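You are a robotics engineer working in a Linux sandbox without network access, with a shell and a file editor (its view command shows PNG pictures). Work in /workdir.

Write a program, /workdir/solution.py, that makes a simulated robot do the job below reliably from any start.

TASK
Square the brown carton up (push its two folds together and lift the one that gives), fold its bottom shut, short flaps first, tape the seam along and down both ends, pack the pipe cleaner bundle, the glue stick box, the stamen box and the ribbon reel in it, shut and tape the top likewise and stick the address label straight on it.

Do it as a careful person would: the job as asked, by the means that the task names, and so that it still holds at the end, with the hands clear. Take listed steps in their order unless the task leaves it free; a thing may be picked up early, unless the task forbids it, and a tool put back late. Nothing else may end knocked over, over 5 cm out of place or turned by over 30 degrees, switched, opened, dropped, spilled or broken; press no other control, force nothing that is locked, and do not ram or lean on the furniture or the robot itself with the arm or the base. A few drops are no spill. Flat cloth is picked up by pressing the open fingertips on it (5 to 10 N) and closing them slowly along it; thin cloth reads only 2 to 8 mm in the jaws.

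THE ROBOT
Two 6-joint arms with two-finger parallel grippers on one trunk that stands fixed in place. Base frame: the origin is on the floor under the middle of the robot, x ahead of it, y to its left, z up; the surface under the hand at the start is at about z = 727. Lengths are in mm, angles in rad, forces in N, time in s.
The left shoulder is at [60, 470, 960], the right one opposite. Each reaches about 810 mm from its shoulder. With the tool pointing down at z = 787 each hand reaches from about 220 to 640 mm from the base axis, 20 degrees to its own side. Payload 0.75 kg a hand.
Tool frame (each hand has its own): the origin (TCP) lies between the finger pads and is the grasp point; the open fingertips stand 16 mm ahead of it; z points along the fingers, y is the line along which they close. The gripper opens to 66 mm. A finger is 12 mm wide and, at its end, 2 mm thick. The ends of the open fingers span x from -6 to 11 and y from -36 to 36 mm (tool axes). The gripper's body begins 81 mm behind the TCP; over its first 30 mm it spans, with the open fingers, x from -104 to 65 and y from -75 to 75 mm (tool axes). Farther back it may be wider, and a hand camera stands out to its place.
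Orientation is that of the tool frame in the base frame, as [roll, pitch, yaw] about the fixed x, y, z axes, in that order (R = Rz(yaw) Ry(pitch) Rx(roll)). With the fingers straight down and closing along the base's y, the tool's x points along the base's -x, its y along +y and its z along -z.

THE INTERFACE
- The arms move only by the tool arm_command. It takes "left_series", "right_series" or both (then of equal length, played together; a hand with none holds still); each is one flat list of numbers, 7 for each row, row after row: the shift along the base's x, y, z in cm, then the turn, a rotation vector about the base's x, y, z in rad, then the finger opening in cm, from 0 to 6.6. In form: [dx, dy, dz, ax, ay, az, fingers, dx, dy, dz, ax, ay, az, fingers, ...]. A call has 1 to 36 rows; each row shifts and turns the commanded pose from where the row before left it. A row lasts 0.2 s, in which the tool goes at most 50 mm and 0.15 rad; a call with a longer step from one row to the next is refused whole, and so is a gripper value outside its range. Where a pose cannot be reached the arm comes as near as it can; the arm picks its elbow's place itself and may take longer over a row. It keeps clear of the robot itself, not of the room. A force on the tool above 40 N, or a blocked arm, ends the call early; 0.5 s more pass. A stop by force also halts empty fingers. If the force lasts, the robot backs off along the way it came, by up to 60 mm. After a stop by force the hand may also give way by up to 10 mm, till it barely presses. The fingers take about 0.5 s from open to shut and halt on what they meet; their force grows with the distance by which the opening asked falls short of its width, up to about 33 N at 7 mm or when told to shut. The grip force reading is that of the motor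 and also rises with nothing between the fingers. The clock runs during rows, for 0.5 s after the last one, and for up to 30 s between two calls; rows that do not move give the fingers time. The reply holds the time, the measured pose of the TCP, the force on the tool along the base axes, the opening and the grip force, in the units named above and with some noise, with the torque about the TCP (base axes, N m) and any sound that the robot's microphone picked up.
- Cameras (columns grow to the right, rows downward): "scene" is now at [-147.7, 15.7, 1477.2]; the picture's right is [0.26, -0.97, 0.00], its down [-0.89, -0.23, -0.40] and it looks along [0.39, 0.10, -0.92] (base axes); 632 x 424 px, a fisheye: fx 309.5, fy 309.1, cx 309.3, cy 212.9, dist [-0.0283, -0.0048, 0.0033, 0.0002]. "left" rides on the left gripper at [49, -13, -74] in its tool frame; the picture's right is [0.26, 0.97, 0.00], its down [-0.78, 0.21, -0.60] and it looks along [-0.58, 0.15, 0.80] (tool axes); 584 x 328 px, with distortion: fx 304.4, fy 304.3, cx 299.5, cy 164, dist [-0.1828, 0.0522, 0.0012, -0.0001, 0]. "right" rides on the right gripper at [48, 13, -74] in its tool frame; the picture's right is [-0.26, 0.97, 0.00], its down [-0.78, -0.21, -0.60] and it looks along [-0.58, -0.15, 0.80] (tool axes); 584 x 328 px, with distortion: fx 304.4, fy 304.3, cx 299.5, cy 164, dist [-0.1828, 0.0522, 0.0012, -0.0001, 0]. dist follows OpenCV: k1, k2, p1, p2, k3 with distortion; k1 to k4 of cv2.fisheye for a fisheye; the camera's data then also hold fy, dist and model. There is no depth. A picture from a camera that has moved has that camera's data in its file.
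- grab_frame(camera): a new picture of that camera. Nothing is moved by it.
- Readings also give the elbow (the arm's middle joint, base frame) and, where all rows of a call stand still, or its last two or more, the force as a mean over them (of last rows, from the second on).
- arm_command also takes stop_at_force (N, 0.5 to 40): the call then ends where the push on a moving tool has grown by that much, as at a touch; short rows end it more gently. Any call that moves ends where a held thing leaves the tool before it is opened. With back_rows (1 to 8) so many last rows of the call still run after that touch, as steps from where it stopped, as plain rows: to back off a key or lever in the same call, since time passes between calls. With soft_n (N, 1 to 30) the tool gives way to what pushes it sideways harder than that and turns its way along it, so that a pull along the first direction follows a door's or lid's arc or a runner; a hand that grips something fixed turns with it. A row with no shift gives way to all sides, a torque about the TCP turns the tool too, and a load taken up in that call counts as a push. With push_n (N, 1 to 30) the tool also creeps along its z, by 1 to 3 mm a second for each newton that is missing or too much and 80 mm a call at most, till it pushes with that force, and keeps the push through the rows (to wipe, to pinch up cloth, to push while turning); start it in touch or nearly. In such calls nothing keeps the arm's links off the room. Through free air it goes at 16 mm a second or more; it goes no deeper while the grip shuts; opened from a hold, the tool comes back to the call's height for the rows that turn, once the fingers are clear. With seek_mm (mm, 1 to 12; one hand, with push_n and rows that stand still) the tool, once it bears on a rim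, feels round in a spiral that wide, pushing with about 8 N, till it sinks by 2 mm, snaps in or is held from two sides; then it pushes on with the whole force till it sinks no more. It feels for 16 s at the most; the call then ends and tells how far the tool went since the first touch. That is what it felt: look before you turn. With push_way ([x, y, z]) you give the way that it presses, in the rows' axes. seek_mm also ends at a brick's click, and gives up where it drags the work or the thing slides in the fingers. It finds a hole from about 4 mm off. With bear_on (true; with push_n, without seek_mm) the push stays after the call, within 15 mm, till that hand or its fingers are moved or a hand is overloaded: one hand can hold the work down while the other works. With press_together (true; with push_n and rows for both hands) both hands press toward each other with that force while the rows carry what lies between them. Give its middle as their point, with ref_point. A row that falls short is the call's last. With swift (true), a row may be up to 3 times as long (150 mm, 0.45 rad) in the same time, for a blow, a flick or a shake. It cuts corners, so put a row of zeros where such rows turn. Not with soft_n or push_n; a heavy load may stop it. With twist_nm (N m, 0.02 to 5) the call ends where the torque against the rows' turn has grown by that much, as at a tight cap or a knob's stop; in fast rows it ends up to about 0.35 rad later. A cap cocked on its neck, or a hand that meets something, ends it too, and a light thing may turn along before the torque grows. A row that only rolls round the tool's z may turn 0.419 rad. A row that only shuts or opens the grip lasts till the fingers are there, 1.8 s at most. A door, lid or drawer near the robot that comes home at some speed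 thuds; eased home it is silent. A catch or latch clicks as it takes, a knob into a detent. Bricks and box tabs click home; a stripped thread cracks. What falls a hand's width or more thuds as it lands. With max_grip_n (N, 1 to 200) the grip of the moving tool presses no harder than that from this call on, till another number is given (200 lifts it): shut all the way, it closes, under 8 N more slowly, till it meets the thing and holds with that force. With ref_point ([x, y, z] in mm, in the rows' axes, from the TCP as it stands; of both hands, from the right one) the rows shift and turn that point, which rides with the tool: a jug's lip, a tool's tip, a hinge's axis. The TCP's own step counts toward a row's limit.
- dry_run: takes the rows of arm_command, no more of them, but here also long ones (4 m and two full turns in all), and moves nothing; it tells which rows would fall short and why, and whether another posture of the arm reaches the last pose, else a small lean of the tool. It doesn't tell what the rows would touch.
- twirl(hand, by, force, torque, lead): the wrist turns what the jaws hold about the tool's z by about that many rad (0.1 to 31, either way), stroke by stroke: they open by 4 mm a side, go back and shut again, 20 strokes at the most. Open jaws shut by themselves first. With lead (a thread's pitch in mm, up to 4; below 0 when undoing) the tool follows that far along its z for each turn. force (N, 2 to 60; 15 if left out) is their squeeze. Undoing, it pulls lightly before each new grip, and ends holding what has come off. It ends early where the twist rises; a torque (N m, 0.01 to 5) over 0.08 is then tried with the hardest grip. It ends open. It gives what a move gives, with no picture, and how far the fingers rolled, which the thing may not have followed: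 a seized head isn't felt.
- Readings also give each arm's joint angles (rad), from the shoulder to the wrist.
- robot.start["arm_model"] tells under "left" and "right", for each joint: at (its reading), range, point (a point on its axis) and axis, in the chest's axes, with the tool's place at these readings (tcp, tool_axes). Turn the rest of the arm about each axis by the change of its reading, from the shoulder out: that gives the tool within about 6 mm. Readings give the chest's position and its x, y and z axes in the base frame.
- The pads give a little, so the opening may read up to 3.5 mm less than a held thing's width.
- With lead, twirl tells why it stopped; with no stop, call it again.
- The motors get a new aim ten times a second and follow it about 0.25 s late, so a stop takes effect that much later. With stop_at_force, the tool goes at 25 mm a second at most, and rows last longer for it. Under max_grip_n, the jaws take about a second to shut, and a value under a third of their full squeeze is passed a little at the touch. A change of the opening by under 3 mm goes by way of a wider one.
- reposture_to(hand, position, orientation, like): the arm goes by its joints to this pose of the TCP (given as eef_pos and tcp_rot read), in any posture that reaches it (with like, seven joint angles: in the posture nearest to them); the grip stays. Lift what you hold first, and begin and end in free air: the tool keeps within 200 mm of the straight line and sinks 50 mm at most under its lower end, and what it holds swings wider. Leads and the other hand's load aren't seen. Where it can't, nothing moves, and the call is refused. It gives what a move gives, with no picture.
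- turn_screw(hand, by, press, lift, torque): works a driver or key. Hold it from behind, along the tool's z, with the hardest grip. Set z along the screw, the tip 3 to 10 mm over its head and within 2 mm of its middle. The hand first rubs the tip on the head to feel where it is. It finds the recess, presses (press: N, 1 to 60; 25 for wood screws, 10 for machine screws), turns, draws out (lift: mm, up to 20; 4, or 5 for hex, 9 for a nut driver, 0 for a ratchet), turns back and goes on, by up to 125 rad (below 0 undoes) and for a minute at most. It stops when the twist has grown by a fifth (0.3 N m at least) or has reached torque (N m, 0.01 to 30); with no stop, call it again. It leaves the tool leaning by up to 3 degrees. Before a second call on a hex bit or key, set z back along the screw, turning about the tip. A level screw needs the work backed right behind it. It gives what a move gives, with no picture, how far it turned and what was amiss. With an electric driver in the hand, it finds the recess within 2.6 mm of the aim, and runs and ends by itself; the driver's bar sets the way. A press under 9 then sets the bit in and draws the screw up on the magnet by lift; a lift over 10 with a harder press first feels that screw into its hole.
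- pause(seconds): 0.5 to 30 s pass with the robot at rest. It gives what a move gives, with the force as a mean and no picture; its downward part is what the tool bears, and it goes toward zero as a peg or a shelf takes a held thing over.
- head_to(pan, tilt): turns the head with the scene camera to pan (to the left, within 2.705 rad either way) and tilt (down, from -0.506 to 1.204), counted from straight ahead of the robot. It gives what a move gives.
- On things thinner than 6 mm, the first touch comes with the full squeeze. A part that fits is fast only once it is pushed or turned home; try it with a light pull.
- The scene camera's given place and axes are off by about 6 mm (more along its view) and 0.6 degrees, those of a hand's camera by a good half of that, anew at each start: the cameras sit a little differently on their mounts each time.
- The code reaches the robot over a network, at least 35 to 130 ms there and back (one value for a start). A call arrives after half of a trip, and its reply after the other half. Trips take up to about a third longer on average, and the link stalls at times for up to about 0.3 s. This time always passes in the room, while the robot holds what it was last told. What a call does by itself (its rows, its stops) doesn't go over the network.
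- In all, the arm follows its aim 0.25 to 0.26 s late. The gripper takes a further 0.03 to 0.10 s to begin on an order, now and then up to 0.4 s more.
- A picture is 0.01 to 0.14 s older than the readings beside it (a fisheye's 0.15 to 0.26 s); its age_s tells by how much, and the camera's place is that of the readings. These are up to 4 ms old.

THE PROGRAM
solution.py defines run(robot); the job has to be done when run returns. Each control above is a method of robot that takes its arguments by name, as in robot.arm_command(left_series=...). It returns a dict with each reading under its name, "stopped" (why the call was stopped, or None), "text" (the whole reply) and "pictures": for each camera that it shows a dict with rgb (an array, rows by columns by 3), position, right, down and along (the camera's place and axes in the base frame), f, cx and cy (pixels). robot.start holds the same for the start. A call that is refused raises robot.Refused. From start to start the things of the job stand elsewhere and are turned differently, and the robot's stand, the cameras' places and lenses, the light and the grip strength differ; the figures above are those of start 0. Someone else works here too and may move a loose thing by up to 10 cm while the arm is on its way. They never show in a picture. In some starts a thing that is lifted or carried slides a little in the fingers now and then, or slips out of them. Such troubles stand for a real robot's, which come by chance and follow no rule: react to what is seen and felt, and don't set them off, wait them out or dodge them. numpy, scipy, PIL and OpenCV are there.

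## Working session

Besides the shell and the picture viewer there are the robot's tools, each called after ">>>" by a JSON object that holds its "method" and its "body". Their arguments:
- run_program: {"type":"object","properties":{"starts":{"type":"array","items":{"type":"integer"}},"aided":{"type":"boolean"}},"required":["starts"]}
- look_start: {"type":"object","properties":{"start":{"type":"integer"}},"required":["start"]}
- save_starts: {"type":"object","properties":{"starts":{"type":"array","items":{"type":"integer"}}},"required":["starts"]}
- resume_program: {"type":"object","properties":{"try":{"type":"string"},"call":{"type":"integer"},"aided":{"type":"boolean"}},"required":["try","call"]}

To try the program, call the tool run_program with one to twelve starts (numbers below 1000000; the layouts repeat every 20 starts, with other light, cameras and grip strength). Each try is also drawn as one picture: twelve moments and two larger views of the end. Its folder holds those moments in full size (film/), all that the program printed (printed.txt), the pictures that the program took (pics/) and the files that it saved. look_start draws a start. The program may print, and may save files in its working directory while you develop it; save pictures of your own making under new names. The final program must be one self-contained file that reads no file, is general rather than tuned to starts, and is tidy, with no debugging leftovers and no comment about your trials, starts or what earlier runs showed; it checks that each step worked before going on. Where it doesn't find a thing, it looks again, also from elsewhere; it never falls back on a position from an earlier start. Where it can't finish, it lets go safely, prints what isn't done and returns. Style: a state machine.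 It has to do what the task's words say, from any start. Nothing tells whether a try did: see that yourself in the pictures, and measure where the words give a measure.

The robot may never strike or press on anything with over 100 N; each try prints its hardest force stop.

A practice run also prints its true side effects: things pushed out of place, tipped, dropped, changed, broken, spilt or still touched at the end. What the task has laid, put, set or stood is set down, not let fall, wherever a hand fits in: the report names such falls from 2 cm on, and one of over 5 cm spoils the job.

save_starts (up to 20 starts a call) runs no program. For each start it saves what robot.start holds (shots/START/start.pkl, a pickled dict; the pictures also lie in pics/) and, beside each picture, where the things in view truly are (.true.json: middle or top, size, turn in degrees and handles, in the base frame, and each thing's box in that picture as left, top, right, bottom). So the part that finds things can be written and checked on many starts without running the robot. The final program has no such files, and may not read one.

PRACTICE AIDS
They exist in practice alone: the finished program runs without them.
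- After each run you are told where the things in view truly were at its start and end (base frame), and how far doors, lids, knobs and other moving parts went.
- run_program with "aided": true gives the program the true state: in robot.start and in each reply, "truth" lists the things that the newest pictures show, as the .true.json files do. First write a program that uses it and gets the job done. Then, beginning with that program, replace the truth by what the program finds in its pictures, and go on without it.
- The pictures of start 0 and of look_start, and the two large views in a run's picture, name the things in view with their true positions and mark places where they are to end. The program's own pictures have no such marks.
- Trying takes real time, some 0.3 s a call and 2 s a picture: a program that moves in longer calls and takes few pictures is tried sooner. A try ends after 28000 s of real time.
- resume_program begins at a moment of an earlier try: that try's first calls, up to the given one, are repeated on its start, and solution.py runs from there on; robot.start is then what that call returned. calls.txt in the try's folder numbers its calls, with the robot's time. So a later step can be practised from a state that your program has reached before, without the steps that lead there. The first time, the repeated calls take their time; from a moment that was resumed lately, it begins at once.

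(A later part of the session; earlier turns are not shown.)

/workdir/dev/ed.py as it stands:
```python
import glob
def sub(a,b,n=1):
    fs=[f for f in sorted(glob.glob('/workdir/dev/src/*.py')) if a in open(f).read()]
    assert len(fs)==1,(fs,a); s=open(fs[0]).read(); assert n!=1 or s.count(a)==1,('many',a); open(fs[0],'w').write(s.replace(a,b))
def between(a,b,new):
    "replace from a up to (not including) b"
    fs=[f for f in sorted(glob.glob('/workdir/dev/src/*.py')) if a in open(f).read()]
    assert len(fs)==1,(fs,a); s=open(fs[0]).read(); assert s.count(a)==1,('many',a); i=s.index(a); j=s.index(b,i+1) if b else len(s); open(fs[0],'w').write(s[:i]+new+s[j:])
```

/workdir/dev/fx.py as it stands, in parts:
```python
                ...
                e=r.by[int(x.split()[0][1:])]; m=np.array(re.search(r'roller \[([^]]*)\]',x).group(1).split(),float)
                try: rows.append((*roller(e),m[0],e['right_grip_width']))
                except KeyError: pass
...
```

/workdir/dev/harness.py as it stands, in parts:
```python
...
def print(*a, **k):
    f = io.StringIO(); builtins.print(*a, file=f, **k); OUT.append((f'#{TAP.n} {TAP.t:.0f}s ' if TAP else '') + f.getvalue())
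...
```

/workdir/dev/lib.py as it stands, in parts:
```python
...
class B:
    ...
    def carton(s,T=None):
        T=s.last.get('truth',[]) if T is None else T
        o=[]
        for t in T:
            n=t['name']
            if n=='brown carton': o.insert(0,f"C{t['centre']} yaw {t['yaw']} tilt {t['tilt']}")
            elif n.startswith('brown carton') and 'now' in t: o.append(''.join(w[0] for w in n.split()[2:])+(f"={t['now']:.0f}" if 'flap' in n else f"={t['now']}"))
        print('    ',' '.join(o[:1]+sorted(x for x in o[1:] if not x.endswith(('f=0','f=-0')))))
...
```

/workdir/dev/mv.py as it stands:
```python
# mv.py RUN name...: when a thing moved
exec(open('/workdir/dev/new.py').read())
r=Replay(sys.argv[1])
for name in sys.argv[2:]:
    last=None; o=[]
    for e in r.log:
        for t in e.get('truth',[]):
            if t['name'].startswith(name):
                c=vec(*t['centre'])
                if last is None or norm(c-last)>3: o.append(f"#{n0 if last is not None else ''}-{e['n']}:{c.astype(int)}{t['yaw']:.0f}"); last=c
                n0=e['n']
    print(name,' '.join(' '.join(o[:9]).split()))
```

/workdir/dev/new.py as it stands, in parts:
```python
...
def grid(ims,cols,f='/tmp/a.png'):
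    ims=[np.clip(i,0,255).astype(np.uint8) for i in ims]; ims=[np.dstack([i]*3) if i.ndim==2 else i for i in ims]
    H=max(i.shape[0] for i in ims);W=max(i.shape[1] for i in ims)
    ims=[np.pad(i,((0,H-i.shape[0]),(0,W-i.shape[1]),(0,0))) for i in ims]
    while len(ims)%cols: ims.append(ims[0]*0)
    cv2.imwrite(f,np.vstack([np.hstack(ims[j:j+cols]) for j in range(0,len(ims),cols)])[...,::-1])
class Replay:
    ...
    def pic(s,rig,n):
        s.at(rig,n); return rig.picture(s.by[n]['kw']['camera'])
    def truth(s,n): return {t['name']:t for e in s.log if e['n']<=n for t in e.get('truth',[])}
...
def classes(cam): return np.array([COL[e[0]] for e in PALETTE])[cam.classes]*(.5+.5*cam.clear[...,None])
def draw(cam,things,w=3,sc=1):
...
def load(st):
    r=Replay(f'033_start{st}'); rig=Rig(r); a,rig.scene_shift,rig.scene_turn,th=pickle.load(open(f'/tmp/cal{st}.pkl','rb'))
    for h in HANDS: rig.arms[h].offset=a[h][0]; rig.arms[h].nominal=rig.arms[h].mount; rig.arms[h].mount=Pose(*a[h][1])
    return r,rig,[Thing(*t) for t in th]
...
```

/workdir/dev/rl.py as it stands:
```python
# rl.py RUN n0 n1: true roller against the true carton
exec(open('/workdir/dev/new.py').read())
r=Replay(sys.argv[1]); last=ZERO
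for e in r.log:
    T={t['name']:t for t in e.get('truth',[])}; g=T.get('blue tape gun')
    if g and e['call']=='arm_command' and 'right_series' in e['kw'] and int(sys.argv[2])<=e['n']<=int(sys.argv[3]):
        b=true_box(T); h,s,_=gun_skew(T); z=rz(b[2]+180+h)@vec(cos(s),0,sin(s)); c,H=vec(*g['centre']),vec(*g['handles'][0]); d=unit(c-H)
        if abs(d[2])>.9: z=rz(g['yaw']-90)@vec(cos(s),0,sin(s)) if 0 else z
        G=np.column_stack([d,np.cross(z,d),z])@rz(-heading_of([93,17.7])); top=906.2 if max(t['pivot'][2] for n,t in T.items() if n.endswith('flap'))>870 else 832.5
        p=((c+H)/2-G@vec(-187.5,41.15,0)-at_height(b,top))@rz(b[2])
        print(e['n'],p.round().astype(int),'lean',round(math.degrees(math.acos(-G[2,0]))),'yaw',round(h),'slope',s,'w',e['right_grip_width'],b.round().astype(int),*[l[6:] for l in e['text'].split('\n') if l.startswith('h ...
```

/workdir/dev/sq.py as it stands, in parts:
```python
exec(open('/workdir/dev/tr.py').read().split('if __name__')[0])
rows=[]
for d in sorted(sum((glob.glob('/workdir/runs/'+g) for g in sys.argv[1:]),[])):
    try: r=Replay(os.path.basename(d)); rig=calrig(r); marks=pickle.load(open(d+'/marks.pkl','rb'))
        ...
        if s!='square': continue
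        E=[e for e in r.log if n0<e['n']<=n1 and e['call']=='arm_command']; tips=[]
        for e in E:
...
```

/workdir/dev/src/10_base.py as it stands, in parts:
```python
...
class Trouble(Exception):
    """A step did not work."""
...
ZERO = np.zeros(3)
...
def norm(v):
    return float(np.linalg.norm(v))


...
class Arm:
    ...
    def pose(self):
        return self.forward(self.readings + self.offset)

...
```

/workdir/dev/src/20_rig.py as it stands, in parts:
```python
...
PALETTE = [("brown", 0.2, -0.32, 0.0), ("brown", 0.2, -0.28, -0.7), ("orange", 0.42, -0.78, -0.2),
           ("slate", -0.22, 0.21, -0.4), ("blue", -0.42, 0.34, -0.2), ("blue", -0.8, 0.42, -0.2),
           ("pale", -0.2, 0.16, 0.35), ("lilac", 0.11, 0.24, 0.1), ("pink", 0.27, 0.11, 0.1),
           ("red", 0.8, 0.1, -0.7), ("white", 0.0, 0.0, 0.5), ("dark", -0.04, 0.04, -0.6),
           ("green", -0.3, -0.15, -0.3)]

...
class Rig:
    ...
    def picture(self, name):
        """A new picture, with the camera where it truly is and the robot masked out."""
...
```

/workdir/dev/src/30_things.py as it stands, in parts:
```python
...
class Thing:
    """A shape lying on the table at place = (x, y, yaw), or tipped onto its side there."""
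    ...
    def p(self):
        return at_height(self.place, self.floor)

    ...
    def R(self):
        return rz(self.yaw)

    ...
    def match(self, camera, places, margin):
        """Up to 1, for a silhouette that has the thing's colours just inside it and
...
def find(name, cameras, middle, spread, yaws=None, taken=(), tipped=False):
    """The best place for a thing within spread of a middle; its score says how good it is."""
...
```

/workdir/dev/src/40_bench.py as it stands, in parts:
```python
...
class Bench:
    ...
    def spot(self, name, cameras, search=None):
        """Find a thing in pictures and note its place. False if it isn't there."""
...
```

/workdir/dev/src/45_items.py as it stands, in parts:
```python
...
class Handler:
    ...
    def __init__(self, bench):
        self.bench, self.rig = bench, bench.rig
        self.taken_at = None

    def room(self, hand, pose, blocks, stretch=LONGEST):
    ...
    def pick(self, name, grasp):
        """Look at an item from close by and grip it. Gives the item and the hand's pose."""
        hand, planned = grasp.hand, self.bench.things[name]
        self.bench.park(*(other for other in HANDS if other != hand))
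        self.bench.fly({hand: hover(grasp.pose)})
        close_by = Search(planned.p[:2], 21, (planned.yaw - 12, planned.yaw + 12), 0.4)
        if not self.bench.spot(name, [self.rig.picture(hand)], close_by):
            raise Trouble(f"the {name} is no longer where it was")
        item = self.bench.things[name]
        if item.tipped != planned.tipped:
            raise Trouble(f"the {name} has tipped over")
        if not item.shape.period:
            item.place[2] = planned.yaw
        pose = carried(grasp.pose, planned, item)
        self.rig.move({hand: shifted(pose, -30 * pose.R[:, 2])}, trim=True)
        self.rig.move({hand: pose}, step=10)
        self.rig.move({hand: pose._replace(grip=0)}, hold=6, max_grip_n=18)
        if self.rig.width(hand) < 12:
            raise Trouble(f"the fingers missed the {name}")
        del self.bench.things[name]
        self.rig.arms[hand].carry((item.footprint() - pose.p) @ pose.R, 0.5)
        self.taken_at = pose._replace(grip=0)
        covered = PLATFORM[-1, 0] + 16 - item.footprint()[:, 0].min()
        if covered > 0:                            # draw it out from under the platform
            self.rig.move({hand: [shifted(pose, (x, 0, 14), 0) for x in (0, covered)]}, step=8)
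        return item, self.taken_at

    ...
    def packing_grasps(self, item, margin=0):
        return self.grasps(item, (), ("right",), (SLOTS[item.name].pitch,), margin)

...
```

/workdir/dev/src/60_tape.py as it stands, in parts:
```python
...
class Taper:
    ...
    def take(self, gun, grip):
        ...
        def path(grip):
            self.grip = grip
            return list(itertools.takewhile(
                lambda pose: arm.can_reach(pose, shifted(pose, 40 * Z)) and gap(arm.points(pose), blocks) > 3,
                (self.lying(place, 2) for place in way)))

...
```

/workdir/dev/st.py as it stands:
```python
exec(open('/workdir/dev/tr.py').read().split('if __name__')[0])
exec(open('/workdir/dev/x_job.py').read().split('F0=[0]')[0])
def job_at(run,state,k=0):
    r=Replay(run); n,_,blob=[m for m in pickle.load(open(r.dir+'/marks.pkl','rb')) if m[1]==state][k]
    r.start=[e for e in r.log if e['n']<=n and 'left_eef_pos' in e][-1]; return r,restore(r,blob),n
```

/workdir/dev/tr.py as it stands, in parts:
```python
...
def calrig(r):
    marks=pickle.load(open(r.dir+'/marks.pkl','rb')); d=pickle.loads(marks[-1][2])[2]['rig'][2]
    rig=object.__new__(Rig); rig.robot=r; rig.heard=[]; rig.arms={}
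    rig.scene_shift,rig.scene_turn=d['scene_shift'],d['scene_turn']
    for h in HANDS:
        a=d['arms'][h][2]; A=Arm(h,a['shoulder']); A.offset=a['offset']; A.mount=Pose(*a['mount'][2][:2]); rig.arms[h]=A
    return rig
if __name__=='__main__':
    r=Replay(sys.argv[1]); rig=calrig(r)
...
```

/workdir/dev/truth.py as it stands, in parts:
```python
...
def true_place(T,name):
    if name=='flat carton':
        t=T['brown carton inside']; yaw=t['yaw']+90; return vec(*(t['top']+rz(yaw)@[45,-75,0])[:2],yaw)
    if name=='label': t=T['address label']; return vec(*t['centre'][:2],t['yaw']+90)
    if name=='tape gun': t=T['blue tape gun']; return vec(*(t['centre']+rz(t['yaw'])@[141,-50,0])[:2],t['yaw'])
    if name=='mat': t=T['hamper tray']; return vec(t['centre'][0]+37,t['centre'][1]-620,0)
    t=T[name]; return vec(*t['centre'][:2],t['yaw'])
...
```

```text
truly, at the start (base frame, mm): brown carton middle [350.0, -259.0, 729.0], turned -100.0 degrees; pipe cleaner bundle middle [394.0, -78.0, 739.0], turned -151.0 degrees; brown carton inside top [306.0, -251.0, 805.0], turned -100.0 degrees; glue stick box middle [341.0, 17.0, 734.0], turned -175.0 degrees; stamen box middle [272.0, 90.0, 739.0], turned 11.0 degrees; ribbon reel middle [442.0, 15.0, 737.0], turned -94.0 degrees; address label middle [554.0, 23.0, 800.0], turned -114.0 degrees; brown carton back top flap middle [411.0, -422.0, 738.0], turned to 0.0 degrees (shut 90.0, open 0.0); brown carton back wall middle [323.0, -406.0, 738.0], turned to 178.0 degrees (shut 90.0, open 0.0); brown carton front top flap middle [437.0, -274.0, 729.0], turned to 0.0 degrees (shut 90.0, open 0.0); brown carton left top flap middle [438.0, -244.0, 735.0], turned to 0.0 degrees (shut 90.0, open 0.0); brown carton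 left wall middle [355.0, -229.0, 735.0], turned to 2.0 degrees (shut 90.0, open 0.0); brown carton back bottom flap middle [236.0, -391.0, 738.0], turned to 0.0 degrees (shut 90.0, open 0.0); brown carton front bottom flap middle [262.0, -243.0, 729.0], turned to 0.0 degrees (shut 90.0, open 0.0); brown carton left bottom flap middle [271.0, -214.0, 735.0], turned to 0.0 degrees (shut 90.0, open 0.0); label feeder middle [589.0, 8.0, 762.0], turned -114.0 degrees
truly, at the end (base frame, mm): brown carton middle [416.0, -148.0, 779.0], turned -46.0 degrees; address label middle [382.0, -170.0, 832.0], turned -136.0 degrees; brown carton back top flap middle [334.0, -229.0, 830.0], turned to 90.0 degrees (shut 90.0, open 0.0); brown carton back wall middle [306.0, -255.0, 779.0], turned to 90.5 degrees (shut 90.0, open 0.0); brown carton right top flap middle [409.0, -251.0, 826.0], turned to 89.9 degrees (shut 90.0, open 0.0); blue tape gun middle [458.0, -654.0, 754.0], turned 12.0 degrees; hamper tray middle [366.0, 290.0, 740.0], turned -90.0 degrees; brown carton right wall middle [435.0, -278.0, 779.0], turned to 89.5 degrees (shut 90.0, open 0.0)
truly, parts that move: brown carton back top flap turns from 90 (shut) to 0 (open) degrees: 0 at the start, -96.5 to 90.3 on the way, 90 at the end; brown carton back wall turns from 90 (shut) to 0 (open) degrees: 178 at the start, 45 to 178 on the way, 90.5 at the end; brown carton front top flap turns from 90 (shut) to 0 (open) degrees: 0 at the start, -95.8 to 90.3 on the way, 90.3 at the end; brown carton left top flap turns from 90 (shut) to 0 (open) degrees: 0 at the start, 0 to 128.2 on the way, 89.9 at the end; brown carton left wall turns from 90 (shut) to 0 (open) degrees: 2 at the start, 2 to 135 on the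 way, 89.5 at the end; brown carton back bottom flap turns from 90 (shut) to 0 (open) degrees: 0 at the start, -0.9 to 90.3 on the way, 90 at the end; brown carton front bottom flap turns from 90 (shut) to 0 (open) degrees: 0 at the start, -0.3 to 90.3 on the way, 89.9 at the end; brown carton left bottom flap turns from 90 (shut) to 0 (open) degrees: 0 at the start, 0 to 129.5 on the way, 89.7 at the end

start 55: the program ran to its end; ended at 457 s after 198 calls; force stops 0; side effects: none; picture: runs/062_start55/film.png
truly, at the start (base frame, mm): brown carton middle [367.0, -201.0, 729.0], turned -79.0 degrees; pipe cleaner bundle middle [287.0, 31.0, 737.0], turned -5.0 degrees; brown carton inside top [324.0, -209.0, 805.0], turned -79.0 degrees; glue stick box middle [394.0, 100.0, 734.0], turned 8.0 degrees; stamen box middle [279.0, 183.0, 739.0], turned -82.0 degrees; ribbon reel middle [289.0, 109.0, 737.0], turned -78.0 degrees; address label middle [530.0, 61.0, 800.0], turned -89.0 degrees; brown carton back top flap middle [482.0, -332.0, 738.0], turned to 0.0 degrees (shut 90.0, open 0.0); brown carton back wall middle [395.0, -349.0, 738.0], turned to 178.0 degrees (shut 90.0, open 0.0); brown carton back bottom flap middle [308.0, -365.0, 738.0], turned to 0.0 degrees (shut 90.0, open 0.0); brown carton front top flap middle [455.0, -185.0, 729.0], turned to 0.0 degrees (shut 90.0, open 0.0); blue tape gun middle [424.0, -564.0, 754.0], turned 8.0 degrees; brown carton left top flap middle [445.0, -156.0, 735.0], turned to 0.0 degrees (shut 90.0, open 0.0); brown carton left wall middle [362.0, -172.0, 735.0], turned to 2.0 degrees (shut 90.0, open 0.0); brown carton front bottom flap middle [280.0, -218.0, 729.0], turned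 to 0.0 degrees (shut 90.0, open 0.0); brown carton left bottom flap middle [278.0, -187.0, 735.0], turned to 0.0 degrees (shut 90.0, open 0.0)
truly, at the end (base frame, mm): brown carton middle [306.0, -253.0, 853.0], turned -46.0 degrees; pipe cleaner bundle middle [287.0, 31.0, 737.0], turned -5.0 degrees; glue stick box middle [394.0, 100.0, 734.0], turned 8.0 degrees; stamen box middle [279.0, 183.0, 739.0], turned -82.0 degrees; ribbon reel middle [289.0, 109.0, 737.0], turned -78.0 degrees; address label middle [530.0, 61.0, 800.0], turned -89.0 degrees; blue tape gun middle [361.0, -572.0, 774.0], turned 37.0 degrees; brown carton front bottom flap middle [326.0, -233.0, 930.0], turned to 47.8 degrees (shut 90.0, open 0.0); brown carton right bottom flap middle [409.0, -249.0, 902.0], turned to 86.7 degrees (shut 90.0, open 0.0); brown carton right wall middle [435.0, -276.0, 853.0], turned to 89.9 degrees (shut 90.0, open 0.0); brown carton right top flap middle [435.0, -276.0, 769.0], turned to 0.0 degrees (shut 90.0, open 0.0); brown carton front top flap middle [306.0, -253.0, 765.0], turned to 0.4 degrees (shut 90.0, open 0.0); brown carton back bottom flap middle [395.0, -165.0, 930.0], turned to 47.7 degrees (shut 90.0, open 0.0); brown carton left bottom flap middle [313.0, -150.0, 902.0], turned to 86.7 degrees (shut 90.0, open 0.0); hamper tray middle [366.0, 390.0, 740.0], turned -90.0 degrees; brown carton back wall middle [416.0, -146.0, 853.0], turned to 90.1 degrees (shut 90.0, open 0.0)
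truly, parts that move: brown carton back top flap turns from 90 (shut) to 0 (open) degrees: 0 at the start, 0 to 3.9 on the way, 0.9 at the end; brown carton back wall turns from 90 (shut) to 0 (open) degrees: 178 at the start, 45 to 178 on the way, 90.1 at the end; brown carton back bottom flap turns from 90 (shut) to 0 (open) degrees: 0 at the start, -3.7 to 89 on the way, 47.7 at the end; brown carton front top flap turns from 90 (shut) to 0 (open) degrees: 0 at the start, 0 to 1.2 on the way, 0.4 at the end; brown carton left top flap turns from 90 (shut) to 0 (open) degrees: 0 at the start, 0 to 0 on the way, 0 at the end; brown carton left wall turns from 90 (shut) to 0 (open) degrees: 2 at the start, 2 to 135 on the way, 89.9 at the end; brown carton front bottom flap turns from 90 (shut) to 0 (open) degrees: 0 at the start, -0.3 to 90.3 on the way, 47.8 at the end; brown carton left bottom flap turns from 90 (shut) to 0 (open) degrees: 0 at the start, 0 to 130.1 on the way, 86.7 at the end
```

```bash
cd /workdir/dev; ./fl 062 130 12 | grep -v "job is done" | tr '\n' '~' | sed 's/~--/ --/g' | tr '~' '\n'; python3 sq.py '062*'; echo;  ./pr 062_start55 170 | sed -n '/turn_for_taping ->/,$p' | head -14; python3 mv.py 062_start55 'blue tape gun' | cut -c1-700
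```

```text
-- 062_start22 -- 062_start33 -- 062_start40 -- 062_start42 -- 062_start43
#322 703s   TEXT [] stopped in row 8 (right hand): the held thing left the tool; the commanded pose is now the measured one
#322 703s pack: stopped in row 8 (right hand): the held thing left the tool; the commanded pose is now the measured one
#329 715s check_packed: the ribbon reel is not in the carton -- 062_start44 -- 062_start46
#35 84s make_room: the pipe cleaner bundle is no longer where it was
#180 438s tape: the tape has torn
#195 474s check_tape: the tape does not cover the seam
#402 928s pack: the glue stick box is no longer where it was
#412 947s pack: the glue stick box is no longer where it was
#422 965s pack: the glue stick box is no longer where it was
#432 983s pack: the glue stick box is no longer where it was -- 062_start48 -- 062_start49
#308 683s   TEXT [] stopped in row 8 (right hand): the held thing left the tool; the commanded pose is now the measured one
#308 683s pack: stopped in row 8 (right hand): the held thing left the tool; the commanded pose is now the measured one
#315 695s check_packed: the ribbon reel is not in the carton -- 062_start53 -- 062_start54 -- 062_start55
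#130 307s   TEXT [] stopped in row 2 (right hand): the held thing left the tool; the commanded pose is now the measured one
#130 307s fetch_gun: stopped in row 2 (right hand): the held thing left the tool; the commanded pose is now the measured one
#147 350s   TEXT [] stopped in row 27 (right hand): the held thing left the tool; the commanded pose is now the measured one
#147 350s tape: stopped in row 27 (right hand): the held thing left the tool; the commanded pose is now the measured one
#156 368s check_gun: the tape gun is no longer where it was
#165 390s check_gun: the tape gun is no longer where it was
#174 412s check_gun: the tape gun is no longer where it was
#182 427s check_tape: the tape does not cover the seam
#193 450s fetch_gun: the tape gun is no longer where it was
728.5 728.7 737.9 ok 062/46 6 | 728.6 728.1 736.0 ok 062/22 4 | 728.8 730.8 736.1 ok 062/55 4 | 728.9 729.3 735.6 ok 062/49 4 | 729.2 728.2 735.1 ok 062/43 6 | 729.4 729.1 736.8 ok 062/48 8 | 729.4 730.3 734.5 ok 062/54 4 | 729.5 728.3 736.0 ok 062/44 6 | 729.5 728.8 735.9 ok 062/53 6 | 729.8 729.1 734.4 ok 062/33 6 | 730.1 730.1 736.2 ok 062/42 6 | 730.6 730.5 735.6 ok 062/40 4 | 
#121 283s == turn_for_taping -> fetch_gun bbf=48 fbf=48 lbf=87 lw=90 rbf=87 rw=90
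#124 293s   spot tape gun True 1 [2.4 7.5 1. ] 0.99
#130 307s   TEXT [] stopped in row 2 (right hand): the held thing left the tool; the commanded pose is now the measured one
#130 307s == fetch_gun -> None bbf=48 fbf=48 lbf=87 lw=90 rbf=87 rw=90
#130 307s fetch_gun: stopped in row 2 (right hand): the held thing left the tool; the commanded pose is now the measured one
#139 328s   spot tape gun True 1 [1.8 5.9 0.3] 0.92
#145 343s == fetch_gun -> tape fbf=48 rbf=87
#146 343s   fit [ 361.5 -197.2   45.5] err [0.5 2.3 1.3] 0.4 [48, 48, 83, 83]
#147 350s   TEXT [] stopped in row 27 (right hand): the held thing left the tool; the commanded pose is now the measured one
#147 350s == tape -> None bbf=48 fbf=48 lbf=87 rbf=87
#147 350s tape: stopped in row 27 (right hand): the held thing left the tool; the commanded pose is now the measured one
#156 368s   spot tape gun False 1
#156 368s == check_gun -> None bbf=48 fbf=48 lbf=87 rbf=87
#156 368s check_gun: the tape gun is no longer where it was
blue tape gun #-0:[ 424 -564 754]8 #128-129:[ 449 -618 754]7 #143-144:[ 541 -608 875]7 #144-145:[ 541 -608 917]7 #146-147:[ 361 -572 774]37
```

```bash
cd /workdir/dev; python3 mv.py 062_start46 'glue stick box' | cut -c1-400; python3 tr.py 062_start43 318 323 | cut -c1-8,42-95;  python3 mv.py 062_start43 'ribbon reel' | cut -c1-400; python3 tr.py 062_start49 304 309 | cut -c1-8,42-95; python3 mv.py 062_start49 'ribbon reel' | cut -c1-400; python3 tr.py 062_start55 126 130 | cut -c1-8,42-95;  python3 tr.py 062_start55 141 148 | cut -c1-8,42-95
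cat > /tmp/t8.py <<'E'
exec(open('/workdir/dev/st.py').read())
r=Replay('062_start46'); marks=[m[:2] for m in pickle.load(open(r.dir+'/marks.pkl','rb')) if m[1]=='pack']
r,job,n=job_at('062_start46','pack',len(marks)-2); b=job.bench; ims=[]
for m,c in [f for f in r.frames if f[0]>n][:3]:
    cam=r.pic(job.rig,m); t=b.things['glue stick box']
    if c=='scene': ok=b.spot('glue stick box',[cam]); t=b.things['glue stick box']
    else: t=find('glue stick box',[cam],t.p[:2],21,(t.yaw-12,t.yaw+12),(),t.tipped); ims.append(draw(cam,[t]))
    print(m,c,t.tipped,t.place,t.score)
r=Replay('062_start55'); rig=calrig(r); 
m=[f for f in r.frames if f[0]>150 and f[1]=='right'][0][0]; ims.append(r.pic(rig,m).rgb); print(r.truth(m)['blue tape gun'])
grid(ims,2)
E
python3 /tmp/t8.py
```

```text
glue stick box #-0:[398 50 734]-78 #390-391:[403 49 734]-81 #391-392:[403 48 767]-81 #392-393:[381 64 768]-93 #393-394:[381 64 745]-93 #394-395:[380 66 734]-93
319  697 w66 R[419.1 47.7 768.2] F[-4 -6 0] w66 C[ 433 -194  7
320  698 w66 R[427.7 52.8 739.1] F[-4 -6 2] w66 C[ 433 -194  7
321  700w66 R[427.6 52.8 736.1] F[1 3 1] w51 C[ 433 -194  779]
322  703w66 R[426.6 36.3 870.2] F[0 0 0] w19 C[ 433 -194  779]
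323  70466 R[426.1 36.2 867. ] F[0 -1 2] w0 C[ 433 -194  779] 
ribbon reel #-0:[456 103 737]170 #306-307:[456 103 768]170 #307-308:[427 56 773]-159 #308-309:[429 54 749]-158 #309-310:[429 55 740]-158 #321-322:[425 51 737]-158 #343-344:[417 11 945]-158 #344-345:[ 391 -203 945]153 #345-346:[ 391 -202 931]153
305  677 w66 R[327.2 99.8 768.9] F[-5 -7 0] w66 C[ 441 -197  7
306  678 w66 R[326.1 112.9 740.3] F[0 -1 1] w66 C[ 441 -197  7
307  681] w66 R[326.8 112.7 739.2] F[-3 -7 3] w51 C[ 441 -197 
308  683 w66 R[324.1 90.5 885.3] F[0 2 2] w18 C[ 441 -197  779
309  684 w66 R[322.2 90.6 881.3] F[-2 -3 0] w0 C[ 441 -197  77
ribbon reel #-0:[333 132 737]-90 #292-293:[332 132 773]-90 #293-294:[323 111 774]-100 #294-295:[324 109 747]-100 #295-296:[325 109 738]-100 #307-308:[323 101 737]-100 #329-330:[323 66 950]-100 #330-331:[ 394 -198 953]-158 #331-332:[ 395 -197 940]-157
126  2976 R[393.2 -581.7 774.4] F[-2 2 2] w44 C[ 306 -253  853
127  2996 R[394.2 -583.5 733.8] F[-2 2 3] w44 C[ 306 -253  853
128  30166 R[394.5 -583.  733.1] F[-3 1 6] w22 C[ 306 -253  85
129  3066 R[510.1 -566.2 902.1] F[-8 2 0] w0 C[ 306 -253  853]
130  307 R[510.7 -566.4 905. ] F[3 0 2] w0 C[ 306 -253  853] y
141  332w66 R[417.6 -635.  774.5] F[-3 2 3] w44 C[ 306 -253  8
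142  334w66 R[419.6 -637.4 735.3] F[-1 2 4] w44 C[ 306 -253  8
143  336 w66 R[420.4 -637.1 735.4] F[-3 1 3] w22 C[ 306 -253  
144  34266 R[516.1 -624.1 899.7] F[-9 1 -5] w22 C[ 306 -253  8
145  343w66 R[516.1 -623.8 941.9] F[-5 1 -6] w22 C[ 306 -253  
147  35066 R[495.6 -438.6 1093.1] F[-2 -2 -2] w0 C[ 306 -253  
148  351] w66 R[495.9 -438.1 1093.1] F[-2 -1 -2] w0 C[ 306 -25
429 scene False [382.2  68.6  86.6] 0.53059894
430 scene False [382.1  68.6  86.6] 0.5279948
432 left False [369.9  54.2  87.2] 0.2777778
{'name': 'blue tape gun', 'centre': [361.0, -572.0, 774.0], 'size': [307.0, 125.0, 58.0], 'yaw': 37.0, 'tilt': 90, 'foot_top_z': [661.0, 888.0], 'handles': [[287.0, -628.0, 757.0]]}
```

View /tmp/a.png

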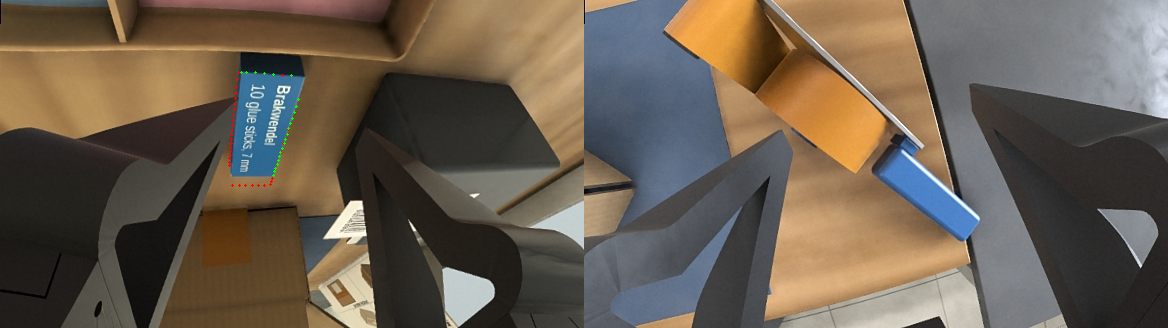

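```bash
cd /workdir/dev; cat > gg.py <<'E'
exec(open('/workdir/dev/tr.py').read().split('if __name')[0])
rows=[]
for d in sorted(sum((glob.glob('/workdir/runs/'+g) for g in sys.argv[1:]),[])):
    r=Replay(os.path.basename(d)); rig=calrig(r); marks=pickle.load(open(d+'/marks.pkl','rb'))
    for (n0,s,_),(n1,_,_) in zip(marks,marks[1:]):
        if s!='fetch_gun': continue
        E=[e for e in r.log if n0<e['n']<=n1 and e['call']=='arm_command' and 15<e['right_grip_width']<30]
        if not E: continue
        rig.take(E[0]); P=rig.arms['right'].pose(); z0=(P.p+16*P.R[:,2])[2]; rig.take(E[-1]); P=rig.arms['right'].pose(); z1=(P.p+16*P.R[:,2])[2]
        rows.append((round(E[0]['right_gripper_force']),os.path.basename(d).replace('_start','/')[1:],round(z0),E[0]['right_grip_width'])); break
for row in sorted(rows): print(*row,end=' | ')
E
python3 gg.py '06*'; echo; sed -n '1,/def tape(/p' src/60_tape.py
```

```text
20 61/39 735 21.8 | 23 60/28 735 21.8 | 23 62/48 735 22.0 | 24 60/1 734 22.0 | 25 60/30 735 21.9 | 25 61/30 735 21.9 | 26 60/26 734 21.9 | 26 61/31 736 22.0 | 27 61/32 735 22.0 | 27 61/36 733 22.0 | 28 60/34 735 21.8 | 29 62/22 734 21.8 | 31 61/25 735 21.9 | 32 60/23 735 21.8 | 32 62/33 737 21.8 | 32 62/54 736 21.9 | 33 60/11 735 21.8 | 33 60/20 734 21.7 | 33 60/29 735 22.0 | 33 60/35 734 21.9 | 33 60/37 734 21.8 | 33 60/38 735 21.9 | 33 61/24 735 21.8 | 33 61/27 734 22.0 | 33 61/37 735 21.8 | 33 61/38 735 21.9 | 33 62/40 735 22.0 | 33 62/42 734 22.0 | 33 62/43 736 21.8 | 33 62/44 735 22.0 | 33 62/46 734 21.8 | 33 62/49 734 21.9 | 33 62/53 735 21.8 | 33 62/55 733 21.8 | 


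# ------------------------------------------------------------------ taping

# The gun's frame here has its origin in the middle of the roller.
ROLLER_HEIGHT, ROLLER, HANDLE = 29, 12.5, 22
GUN_GRIP = Pose(vec(-186, 32.3, -7), aim(0, 48, 180))
GUN_WEIGHT, GUN_MIDDLE = 5, vec(-117, 42, 0)
GUN_OUTLINE = np.array([(*corner, z) for z in (-27, 27) for corner in
                        np.vstack([disc(54, -103, 60)[::3], disc(ROLLER)[::5], oblong(130, 22, -228, 32)])])
END_WALL = HALF_LENGTH + CARD / 2 + ROLLER       # the roller's y on an end wall
TAIL = 53                                        # how far down the tape goes there
STEEP = 65                                       # tipped up so far, the gun's weight does not turn it in the jaws


def swivelled(grip, angle, slide=0):
    """A grip on the gun after that has turned between the pads and slid along its handle."""
    return reach(grip.p + 9 * grip.R[:, 2] + X * slide, ry(-angle) @ grip.R, part=9 * Z)


class Taper:
    """Works the tape gun with the right hand, while the left one holds the carton."""

    def __init__(self, bench):
        self.bench, self.rig = bench, bench.rig
        self.grip = GUN_GRIP
        self.home = None
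        self.track = self.drift = 0      # where the roller is to run across the seam, and how far it strays
        self.twist, self.widest = 0, HANDLE      # the handle's twist in the jaws, and how far it has prised them open

    def hold(self, grip, weight=GUN_WEIGHT):
        self.grip = grip
        outline, middle, roller = ((points - grip.p) @ grip.R for points in (GUN_OUTLINE, GUN_MIDDLE, ZERO))
        self.rig.arms["right"].carry(outline, weight, middle, roller)

    def twist_to(self, angle):
        self.hold(self.grip._replace(R=self.grip.R @ rz(angle - self.twist)))
        self.twist = angle

    def lying(self, gun, tilt=0, up=0, opening=0):
        """The hand's pose on the gun as it lies, or tilted up on its nose."""
        nose, axes = vec(ROLLER, 0, -ROLLER_HEIGHT), gun.R @ ry(tilt)
        return Pose(gun.p + gun.R @ X * ROLLER + Z * up + axes @ (self.grip.p - nose),
                    axes @ self.grip.R, opening)

    def rolling(self, y, z, lean, x=0):
        """The hand's pose with the roller at a point over the carton's top, and the
        handle leaning ahead from upright."""
        carton = self.bench.carton
        axes = carton.R @ rx(-lean) @ np.column_stack([-Z, -Y, -X])
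        return Pose(carton.at(x, y, z + CARD / 2) + axes @ self.grip.p, axes @ self.grip.R, 0)

    def see_gun(self):
        """Settle the gun's place from close by."""
        bench, gun = self.bench, self.bench.things["tape gun"]
        bench.fly({"right": bench.view_from("right", gun.p + gun.R @ (-170, 45, ROLLER_HEIGHT), 290)})
        close_by = Search(gun.p[:2] + (gun.R @ (-103, 60, 0))[:2], 42, None, 0.55)
        if not bench.spot(gun.name, [self.rig.picture("right")], close_by):
            raise Trouble("the tape gun is no longer where it was")
        return bench.things[gun.name]

    def take(self, gun, grip):
        rig, self.grip = self.rig, grip
        self.bench.fly({"right": self.lying(gun, 0, 70, 44)})
        rig.move({"right": self.lying(gun, 0, 40, 44)}, step=15, trim=True)
        rig.move({"right": self.lying(gun, 0, 0, 44)}, step=8)
        rig.move({"right": self.lying(gun)}, hold=4, max_grip_n=200)
        if not 18 < rig.width("right") < 32:
            raise Trouble("the fingers missed the tape gun's handle")

    def slide(self, gun):
        """Grip the handle in any way that is within reach, and slide the gun toward its
        place as far as the hand can follow."""
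        arm, blocks = self.rig.arms["right"], self.bench.blocks(gun.name)
        first, last = (thing.p + thing.R @ GUN_MIDDLE for thing in (gun, self.home))
        way = [Pose(middle - rz(yaw) @ GUN_MIDDLE, rz(yaw)) for middle, yaw in zip(
            np.linspace(first, last, 25), gun.yaw + np.linspace(0, wrap(self.home.yaw - gun.yaw), 25))]

        def path(grip):
            self.grip = grip
            return list(itertools.takewhile(
                lambda pose: arm.can_reach(pose, shifted(pose, 40 * Z)) and gap(arm.points(pose), blocks) > 3,
                (self.lying(place, 2) for place in way)))

        grips = [Pose(GUN_GRIP.p + (back, 0, abs(lean) / 4), rx(lean) @ aim(0, pitch, roll)) for lean, (back, pitch), roll
                 in itertools.product((0, -15, 15, -28, 28), ((0, 60), (-10, 85), (-50, 110)), (180, 0))]
        grip = max(grips, key=lambda grip: len(path(grip)))
        if len(path(grip)) < 3:
            raise Trouble("the tape gun is out of reach")
        self.take(gun, grip)
        self.rig.move({"right": path(grip)}, step=12, turn=0.06)
        self.rig.release("right", 22)
        self.rig.back_off("right", 70)

    def tipping_place(self, gun):
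        """The lying gun, turned and drawn back till the hand can tip it up on its nose."""
        arm = self.rig.arms["right"]
        axes = rz(max(gun.yaw, heading_of(gun.p - arm.shoulder) + 24))
        for back in range(0, 200, 10):
            place = Pose(gun.p - back * axes[:, 0], axes)
            if arm.can_reach(self.lying(place, STEEP, 45)):
                return place
        raise Trouble("the tape gun is out of reach")

    def fetch(self):
        gun, arm = self.see_gun(), self.rig.arms["right"]
        for _ in range(3):
            self.grip = GUN_GRIP
            pose = self.lying(gun, opening=44)
            if arm.can_reach(pose) and gap(arm.points(pose), self.bench.blocks(gun.name)) > 0:
                break
            self.slide(gun)
            self.bench.look_for(gun.name)
            gun = self.see_gun()
        self.take(gun, GUN_GRIP)
        place = self.tipping_place(gun)
        del self.bench.things[gun.name]
        self.hold(GUN_GRIP, 0.6 * GUN_WEIGHT)
        self.rig.move({"right": [self.lying(place, tilt) for tilt in np.linspace(2, STEEP, 6)]}, step=14)
        self.hold(GUN_GRIP)
        self.rig.move({"right": self.lying(place, STEEP, 45)}, step=12)

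    def dangle(self, target):
        """Take the gun to a pose, letting it hang while it turns about the upright."""
        start = self.rig.arms["right"].goal
        turn = heading_of(target.R[:, 1]) - heading_of(start.R[:, 1])
        rest = rotvec(rz(-turn) @ target.R @ start.R.T)
        way = [Pose(start.p + k * (target.p - start.p) + sin(180 * k) * vec(-45, 0, 20),
                    rz(k * turn) @ rotmat(k * rest) @ start.R) for k in np.linspace(0, 1, 7)[1:]]
        self.rig.move({"right": way}, trim=True)

    def put_back(self):
        """Stand the gun on its nose, and tip it over on to its side."""
        rig, place = self.rig, self.tipping_place(self.home)
        self.dangle(self.lying(place, STEEP, 45))
        try:
            rig.move({"right": [self.lying(place, tilt, tilt / 4) for tilt in np.linspace(STEEP, 12, 5)]}, step=14)
            self.hold(self.grip, 0.6 * GUN_WEIGHT)
            rig.move({"right": [self.lying(place, 3), self.lying(self.home, 2)]}, step=8)
            self.hold(self.grip, 1)
            rig.move({"right": self.lying(self.home)}, rows=3)
        finally:
            rig.release("right", 22)
            self.bench.things["tape gun"] = self.home
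            rig.move({"right": shifted(rig.arms["right"].goal, 80 * Z)}, step=20)

    def astride(self, z):
        """The open left hand with a fingertip on each long flap."""
        carton = self.bench.carton
        return reach(carton.at(0, 60, z + CARD / 2), carton.R @ aim(-95, 48), OPEN)

    def aside(self, x, y, z):
        """The shut left hand on the far flap, out of the gun's way."""
        return reach(self.bench.carton.at(x, y, z + CARD / 2), aim(-100, 35, -90), 0)

    def shut_flaps(self):
        self.bench.fly({"left": self.astride(85)})
        self.rig.move({"left": self.astride(3)}, step=6, push={"left": -12 * Z})
        if self.rig.miss("left")[2] > 9:
            raise Trouble("the flaps do not lie flat")

    def see_roller(self):
        """Show the roller to the left hand's camera, to learn how the gun sits in the jaws."""
        self.rig.move({"right": [self.rolling(y, 44, 0) for y in (-150, -25)]}, step=25, hold=1)
        camera, hand = self.rig.picture("left"), self.rig.arms["right"].pose()
        blue = np.log(camera.rgb[..., 2] + 8)      # the tape has less of it than all behind it
        edges = [(vec(a, -ROLLER, side * 25), Z * side) for a in (4, 0, -4, -8) for side in (1, -1)]
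        edges += [(vec(ROLLER - 0.5, -3, z), X) for z in range(-18, 19, 6)]
        points, outward = np.array(edges).transpose(1, 0, 2)

        def agreement(grip):
            inner, outer = (sample(blue, camera.project(
                hand.p + (points + side * np.multiply.outer((0.7, 2, 4), outward) - grip.p) @ grip.R @ hand.R.T))
                for side in (-1, 1))
            return np.tanh(outer - inner).mean()

        grip = max((swivelled(self.grip, angle, slide) for angle, slide
                    in lattice(np.arange(-5, 22, 0.3), range(-44, 9))), key=agreement)
        self.rig.move({"right": self.rolling(-150, 44, 0)}, step=25)
        if agreement(grip) < 0.35:
            raise Trouble("the tape gun does not sit in the fingers as it should")
        self.hold(grip)

    def roll(self, force, *steps, **options):
        """Lead the roller along the seam, pressing with a force along y and z. Gives what was heard."""
        rig, axes = self.rig, self.bench.carton.R
        rig.heard.clear()
        rig.move({"right": [self.rolling(*step, self.track - self.drift) for step in steps]},
                 push={"right": axes @ vec(0, *force)}, **options)
        self.drift += 0.7 * ((rig.miss("right") @ axes)[0] - self.drift)
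        return list(rig.heard)

    def press(self, side, force, z, lean):
        """Lead the roller along an end wall. Its push twists the handle in the jaws, so the hand
        then rolls on by as much as it has given way. Jaws that are prised open also let the gun swivel."""
        rig, arm = self.rig, self.rig.arms["right"]
        heard = self.roll((-side * force, 0), (side * END_WALL, z, lean), step=6, rows=3)
        miss, swept = [rig.miss("right"), arm.goal.R @ np.cross(Z, arm.tip)] @ self.bench.carton.R[:, 1]
        if abs(miss) > 28:
            raise Trouble("the roller does not meet the carton's end")
        most = 6 + 5 * np.clip(rig.width("right") - HANDLE, 0, 6)
        self.twist_to(np.clip(self.twist + np.clip(math.degrees(1.4 * miss / swept), -7, 7), -most, most))
        self.track += 4.5 * max(0, rig.width("right") - self.widest)
        self.widest = max(self.widest, rig.width("right"))
        return heard

    def lay_tail(self, side, start, end, lean):
        """Roll along an end wall, again a little to either side if no tape comes off the roll."""
        self.roll((0, 0), (side * (END_WALL + 7), start, lean), step=8, rows=3)
        for aside, force in ((0, 3.8), (10, 4.3), (-20, 4.3)):
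            self.track += side * aside
            for share in (0.4, 0.7, 1, 1, 1):
                self.press(side, share * force, start, lean)
            rips = ["rip" in self.press(side, force, z, lean) for z in np.linspace(start, end, 4)[1:]]
            if any(rips if side > 0 else rips[:2]):
                return True
            self.press(side, 1, end, lean)
        return False

    def tape(self):
```

```bash
cd /workdir/dev; ./pr 062_start46 150 | sed -n '/#38[0-9]/,/#402/p' | head -12; cat > /tmp/t8.py <<'E'
exec(open('/workdir/dev/st.py').read())
r=Replay('062_start46'); marks=[m[:2] for m in pickle.load(open(r.dir+'/marks.pkl','rb')) if m[1]=='pack']
r,job,n=job_at('062_start46','pack',len(marks)-2); b=job.bench; ims=[]
t=b.things['glue stick box']; print(t.place,b.carton.place,[len(list(job.handler.packing_grasps(t,m))) for m in (-4,-2,0,6)])
cam=r.pic(job.rig,432); t=Thing('glue stick box',(380,66,87)); print(t.match(cam,t.place,9),cam.rgb[62,270],cam.tint[62,270].round(2)*100,cam.rgb[120,245],cam.tint[120,245]*100)
ims+=[draw(cam,[t])[20:220,150:400],classes(cam)[20:220,150:400]]
cam=r.pic(job.rig,35); ims+=[cam.rgb[:260,100:450],classes(cam)[:260,100:450]]
grid(ims,4)
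E
python3 /tmp/t8.py;  python3 mv.py 062_start46 'pipe cleaner bundle' | cut -c1-200
```

```text
#380 887s   put [ 355.2 -240.1  766.6]
#381 889s == pack -> check_packed btf=-49 fbf=90 ftf=-48 lbf=90 lw=88 rbf=90 rw=88
#383 894s   packed ['pipe cleaner bundle'] ('pipe', array([  6.8, -56.9,  20. ]), -180, 0) ('stam', array([-24.1,   0.2,  18. ]), 1, 0) ('ribb', array
#383 894s == check_packed -> pack bbf=90 btf=-49 fbf=90 ftf=-48 lbf=90 lw=88 rw=88
#385 899s   spot glue stick box True 1 [-8.8  2.3  0.3] 0.82
#386 899s   fit [ 352.5 -188.     5.5] err [-8.   6.6  1.5] 0.35 [-46, -52, 2, -2]
#388 904s   spot glue stick box True 1 [-1.9 -9.6 -0.1] 0.43
#391 910s   pick glue stick box left [378.7  84.7 749. ] 35.3
#396 916s   put [366.6  88.9 749. ]
#397 917s == pack -> pack bbf=90 fbf=90 ftf=-48 lbf=90 lw=88
#400 922s   fit [ 352.5 -188.     5.5] err [-8.   6.6  1.5] 0.35 [-46, -52, 2, -2]
#402 928s   spot glue stick box False 1
[382.1  68.6  86.6] [ 352.5 -188.     5.5] [2, 0, 0, 0]
-0.03032769 [18. 24. 30.] [ -28.   23. -123.] [ 50. 107. 145.] [-65.5  35.4   8.4]
pipe cleaner bundle #-0:[337 -72 737]-166 #33-34:[300 -67 737]-165 #34-35:[278 -65 737]-165 #35-36:[270 -64 737]-165 #48-49:[269 -63 818]-164 #49-50:[545 174 823]-180 #50-51:[546 172 777]180 #51-52:[5
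```

View /tmp/a.png

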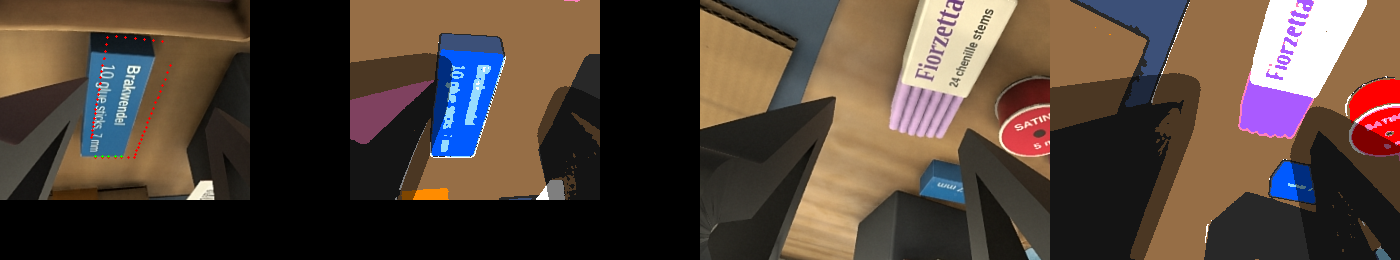

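```bash
cd /workdir/dev; cat > gl.py <<'E'
exec(open('/workdir/dev/st.py').read())
# glue box in scene and hand pictures, with and without the newest palette entry
full=list(PALETTE); out=[]
for d in sorted(sum((glob.glob('/workdir/runs/'+g) for g in sys.argv[1:]),[])):
    r=Replay(os.path.basename(d)); rig=calrig(r); marks=pickle.load(open(d+'/marks.pkl','rb'))
    import re
    for l in open(d+'/out.txt'):
        m=re.match(r'#(\d+) \S+\s+pick glue',l)
        if not m: continue
        n=int(m[1]); fs=[f for f in r.frames if f[0]<n]; 
        for f in (fs[-1],[f for f in fs if f[1]=='scene'][-1]):
            p=true_place(r.truth(f[0]),'glue stick box'); row=[]
            for pal in ([e for e in full if e[3]>-1],full):
                PALETTE[:]=pal; t=find('glue stick box',[r.pic(rig,f[0])],p[:2],21,(p[2]-12,p[2]+12)); row+=[t.score,norm((t.place-p)[:2])]
            out.append((f[1]=='scene',*row))
out=np.array(out)
np.set_printoptions(precision=2)
for s in (0,1): o=out[out[:,0]==s][:,1:]; print(s,len(o),'mean',o.mean(0),'min',o.min(0),'max',o.max(0),'worst change',(o[:,2]-o[:,0]).min())
E
cat > /tmp/e.py <<'E'
exec(open('/workdir/dev/ed.py').read())
sub('''           ("green", -0.3, -0.15, -0.3)]''','''           ("green", -0.3, -0.15, -0.3), ("blue", -0.32, 0.26, -1.25)]''')
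sub('''        self.taken_at = None
''','''        self.taken_at, self.doubted = None, ZERO
''')
sub('''        if not self.bench.spot(name, [self.rig.picture(hand)], close_by):
            raise Trouble(f"the {name} is no longer where it was")''','''        if not self.bench.spot(name, [self.rig.picture(hand)], close_by) and norm(planned.p - self.doubted) > 10:
            self.doubted = planned.p               # if a new look finds it here again, that is trusted
            raise Trouble(f"the {name} is no longer where it was")''')
E
python3 /tmp/e.py; python3 gl.py '06*'; python3 /tmp/t8.py >/dev/null; sed -n '/    def tape(/,/^class Labeller/p' src/60_tape.py | head -48; python3 rl.py 062_start46 168 181 | cut -c1-170
```

```text
0 42 mean [0.74 4.43 0.75 4.46] min [0.42 0.13 0.47 0.13] max [ 0.89 12.21  0.89 12.23] worst change -0.0368923544883728
1 50 mean [0.81 6.37 0.82 6.38] min [0.35 1.02 0.35 1.02] max [ 0.96 13.44  0.96 13.44] worst change 0.0
    def tape(self):
        self.track, self.drift, self.widest = -7, 0, HANDLE + 1.3
        self.dangle(self.rolling(-185, 44, 0))
        try:
            self.shut_flaps()
            self.see_roller()
            self.lay_tape()
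        finally:
            self.withdraw()

    def lay_tape(self):
        """Roll the tape up one end, along the seam and down the other end, and cut it."""
        rig, roll = self.rig, self.roll
        roll((0, 0), (-END_WALL - 18, -TAIL, 15), step=20)
        if not self.lay_tail(-1, -TAIL, -3, 15):
            raise Trouble("the tape does not stick to the carton's end")
        self.twist_to(0)
        roll((0, 0), (-END_WALL, 0, 15), rows=5)
        roll((0, 0), (-END_WALL, 22, 12), (-82, 22, 10), step=6)
        roll((0, -7), (-87, ROLLER, 10), rows=7)
        if "snap" in roll((1, -7), (0, ROLLER, 10), step=7):
            raise Trouble("the tape has torn")
        rig.move({"left": self.astride(45)}, step=12, push={"left": ZERO})
        rig.move({"left": shifted(self.astride(55), self.bench.carton.R @ (70, 10, 0), 0)})
        rig.travel({"left": self.aside(55, 20, 40)})
        rig.lower("left", self.aside(55, 20, 2), 24)
        self.track += 9
        roll((1, -7), (50, ROLLER, 25), step=8)
        roll((0.5, -6), (94, ROLLER, 40), step=6)
        roll((0, 0), (102, ROLLER, 45), rows=4)
        roll((0, 0), (END_WALL + 6, ROLLER, 55), step=5)
        self.lay_tail(1, -10, -TAIL, 60)
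        if "snap" not in self.press(1, 3.5, -TAIL, 35):
            roll((-3, 0), (END_WALL + 6, -TAIL, 20), step=6)
        self.twist_to(0)
        roll((0, 0), (END_WALL + 12, -TAIL, 35), rows=6)

    def withdraw(self):
        """Take the gun off the carton, wherever it has got to, and then the left hand."""
        (left, right), carton = self.rig.arms.values(), self.bench.carton
        _, y, z = (right.goal.p + right.goal.R @ right.tip - carton.top) @ carton.R
        y = np.sign(y) * 165 if z < ROLLER else y
        self.twist_to(0)
        self.roll((0, 0), (y, z, 20 + 10 * np.sign(y)), (y, 60, 10), step=20, rows=4)
        self.rig.move({"left": shifted(left.goal, carton.R @ (10, 0, 58))}, step=12, push=RELAXED)
        self.roll((0, 0), (-190, 80, 0))


168 [  -3 -121  -51] lean 15 yaw 2 slope -1 w 21.8 [ 362 -210   44]
169 [  -1 -119  -52] lean 15 yaw -1 slope -2 w 21.8 [ 362 -210   44]
170 [  -2 -119  -52] lean 15 yaw 1 slope -1 w 21.8 [ 362 -210   44]
171 [  -2 -120  -38] lean 15 yaw 0 slope -1 w 21.8 [ 362 -210   44]  rip
172 [   1 -120  -22] lean 15 yaw 0 slope -1 w 21.8 [ 362 -210   44]
173 [   2 -119   -6] lean 15 yaw 0 slope -1 w 21.8 [ 362 -210   44]  rip
174 [   2 -122    1] lean 15 yaw 1 slope -1 w 21.8 [ 362 -210   44]
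175 [ -2 -82  23] lean 10 yaw 2 slope -1 w 21.8 [ 362 -210   44]
176 [ -5 -84  12] lean 10 yaw 0 slope -1 w 21.8 [ 362 -210   44]
177 [-8  0 12] lean 10 yaw 1 slope 0 w 21.8 [ 362 -210   44]  snap, rip
178 [-1  3 62] lean 10 yaw 2 slope -1 w 21.8 [ 362 -210   44]
180 [  -1 -194   78] lean 0 yaw 4 slope 0 w 21.8 [ 361 -210   43]  snap
181 [   8 -196   78] lean 1 yaw -3 slope -1 w 21.8 [ 361 -210   43]
```

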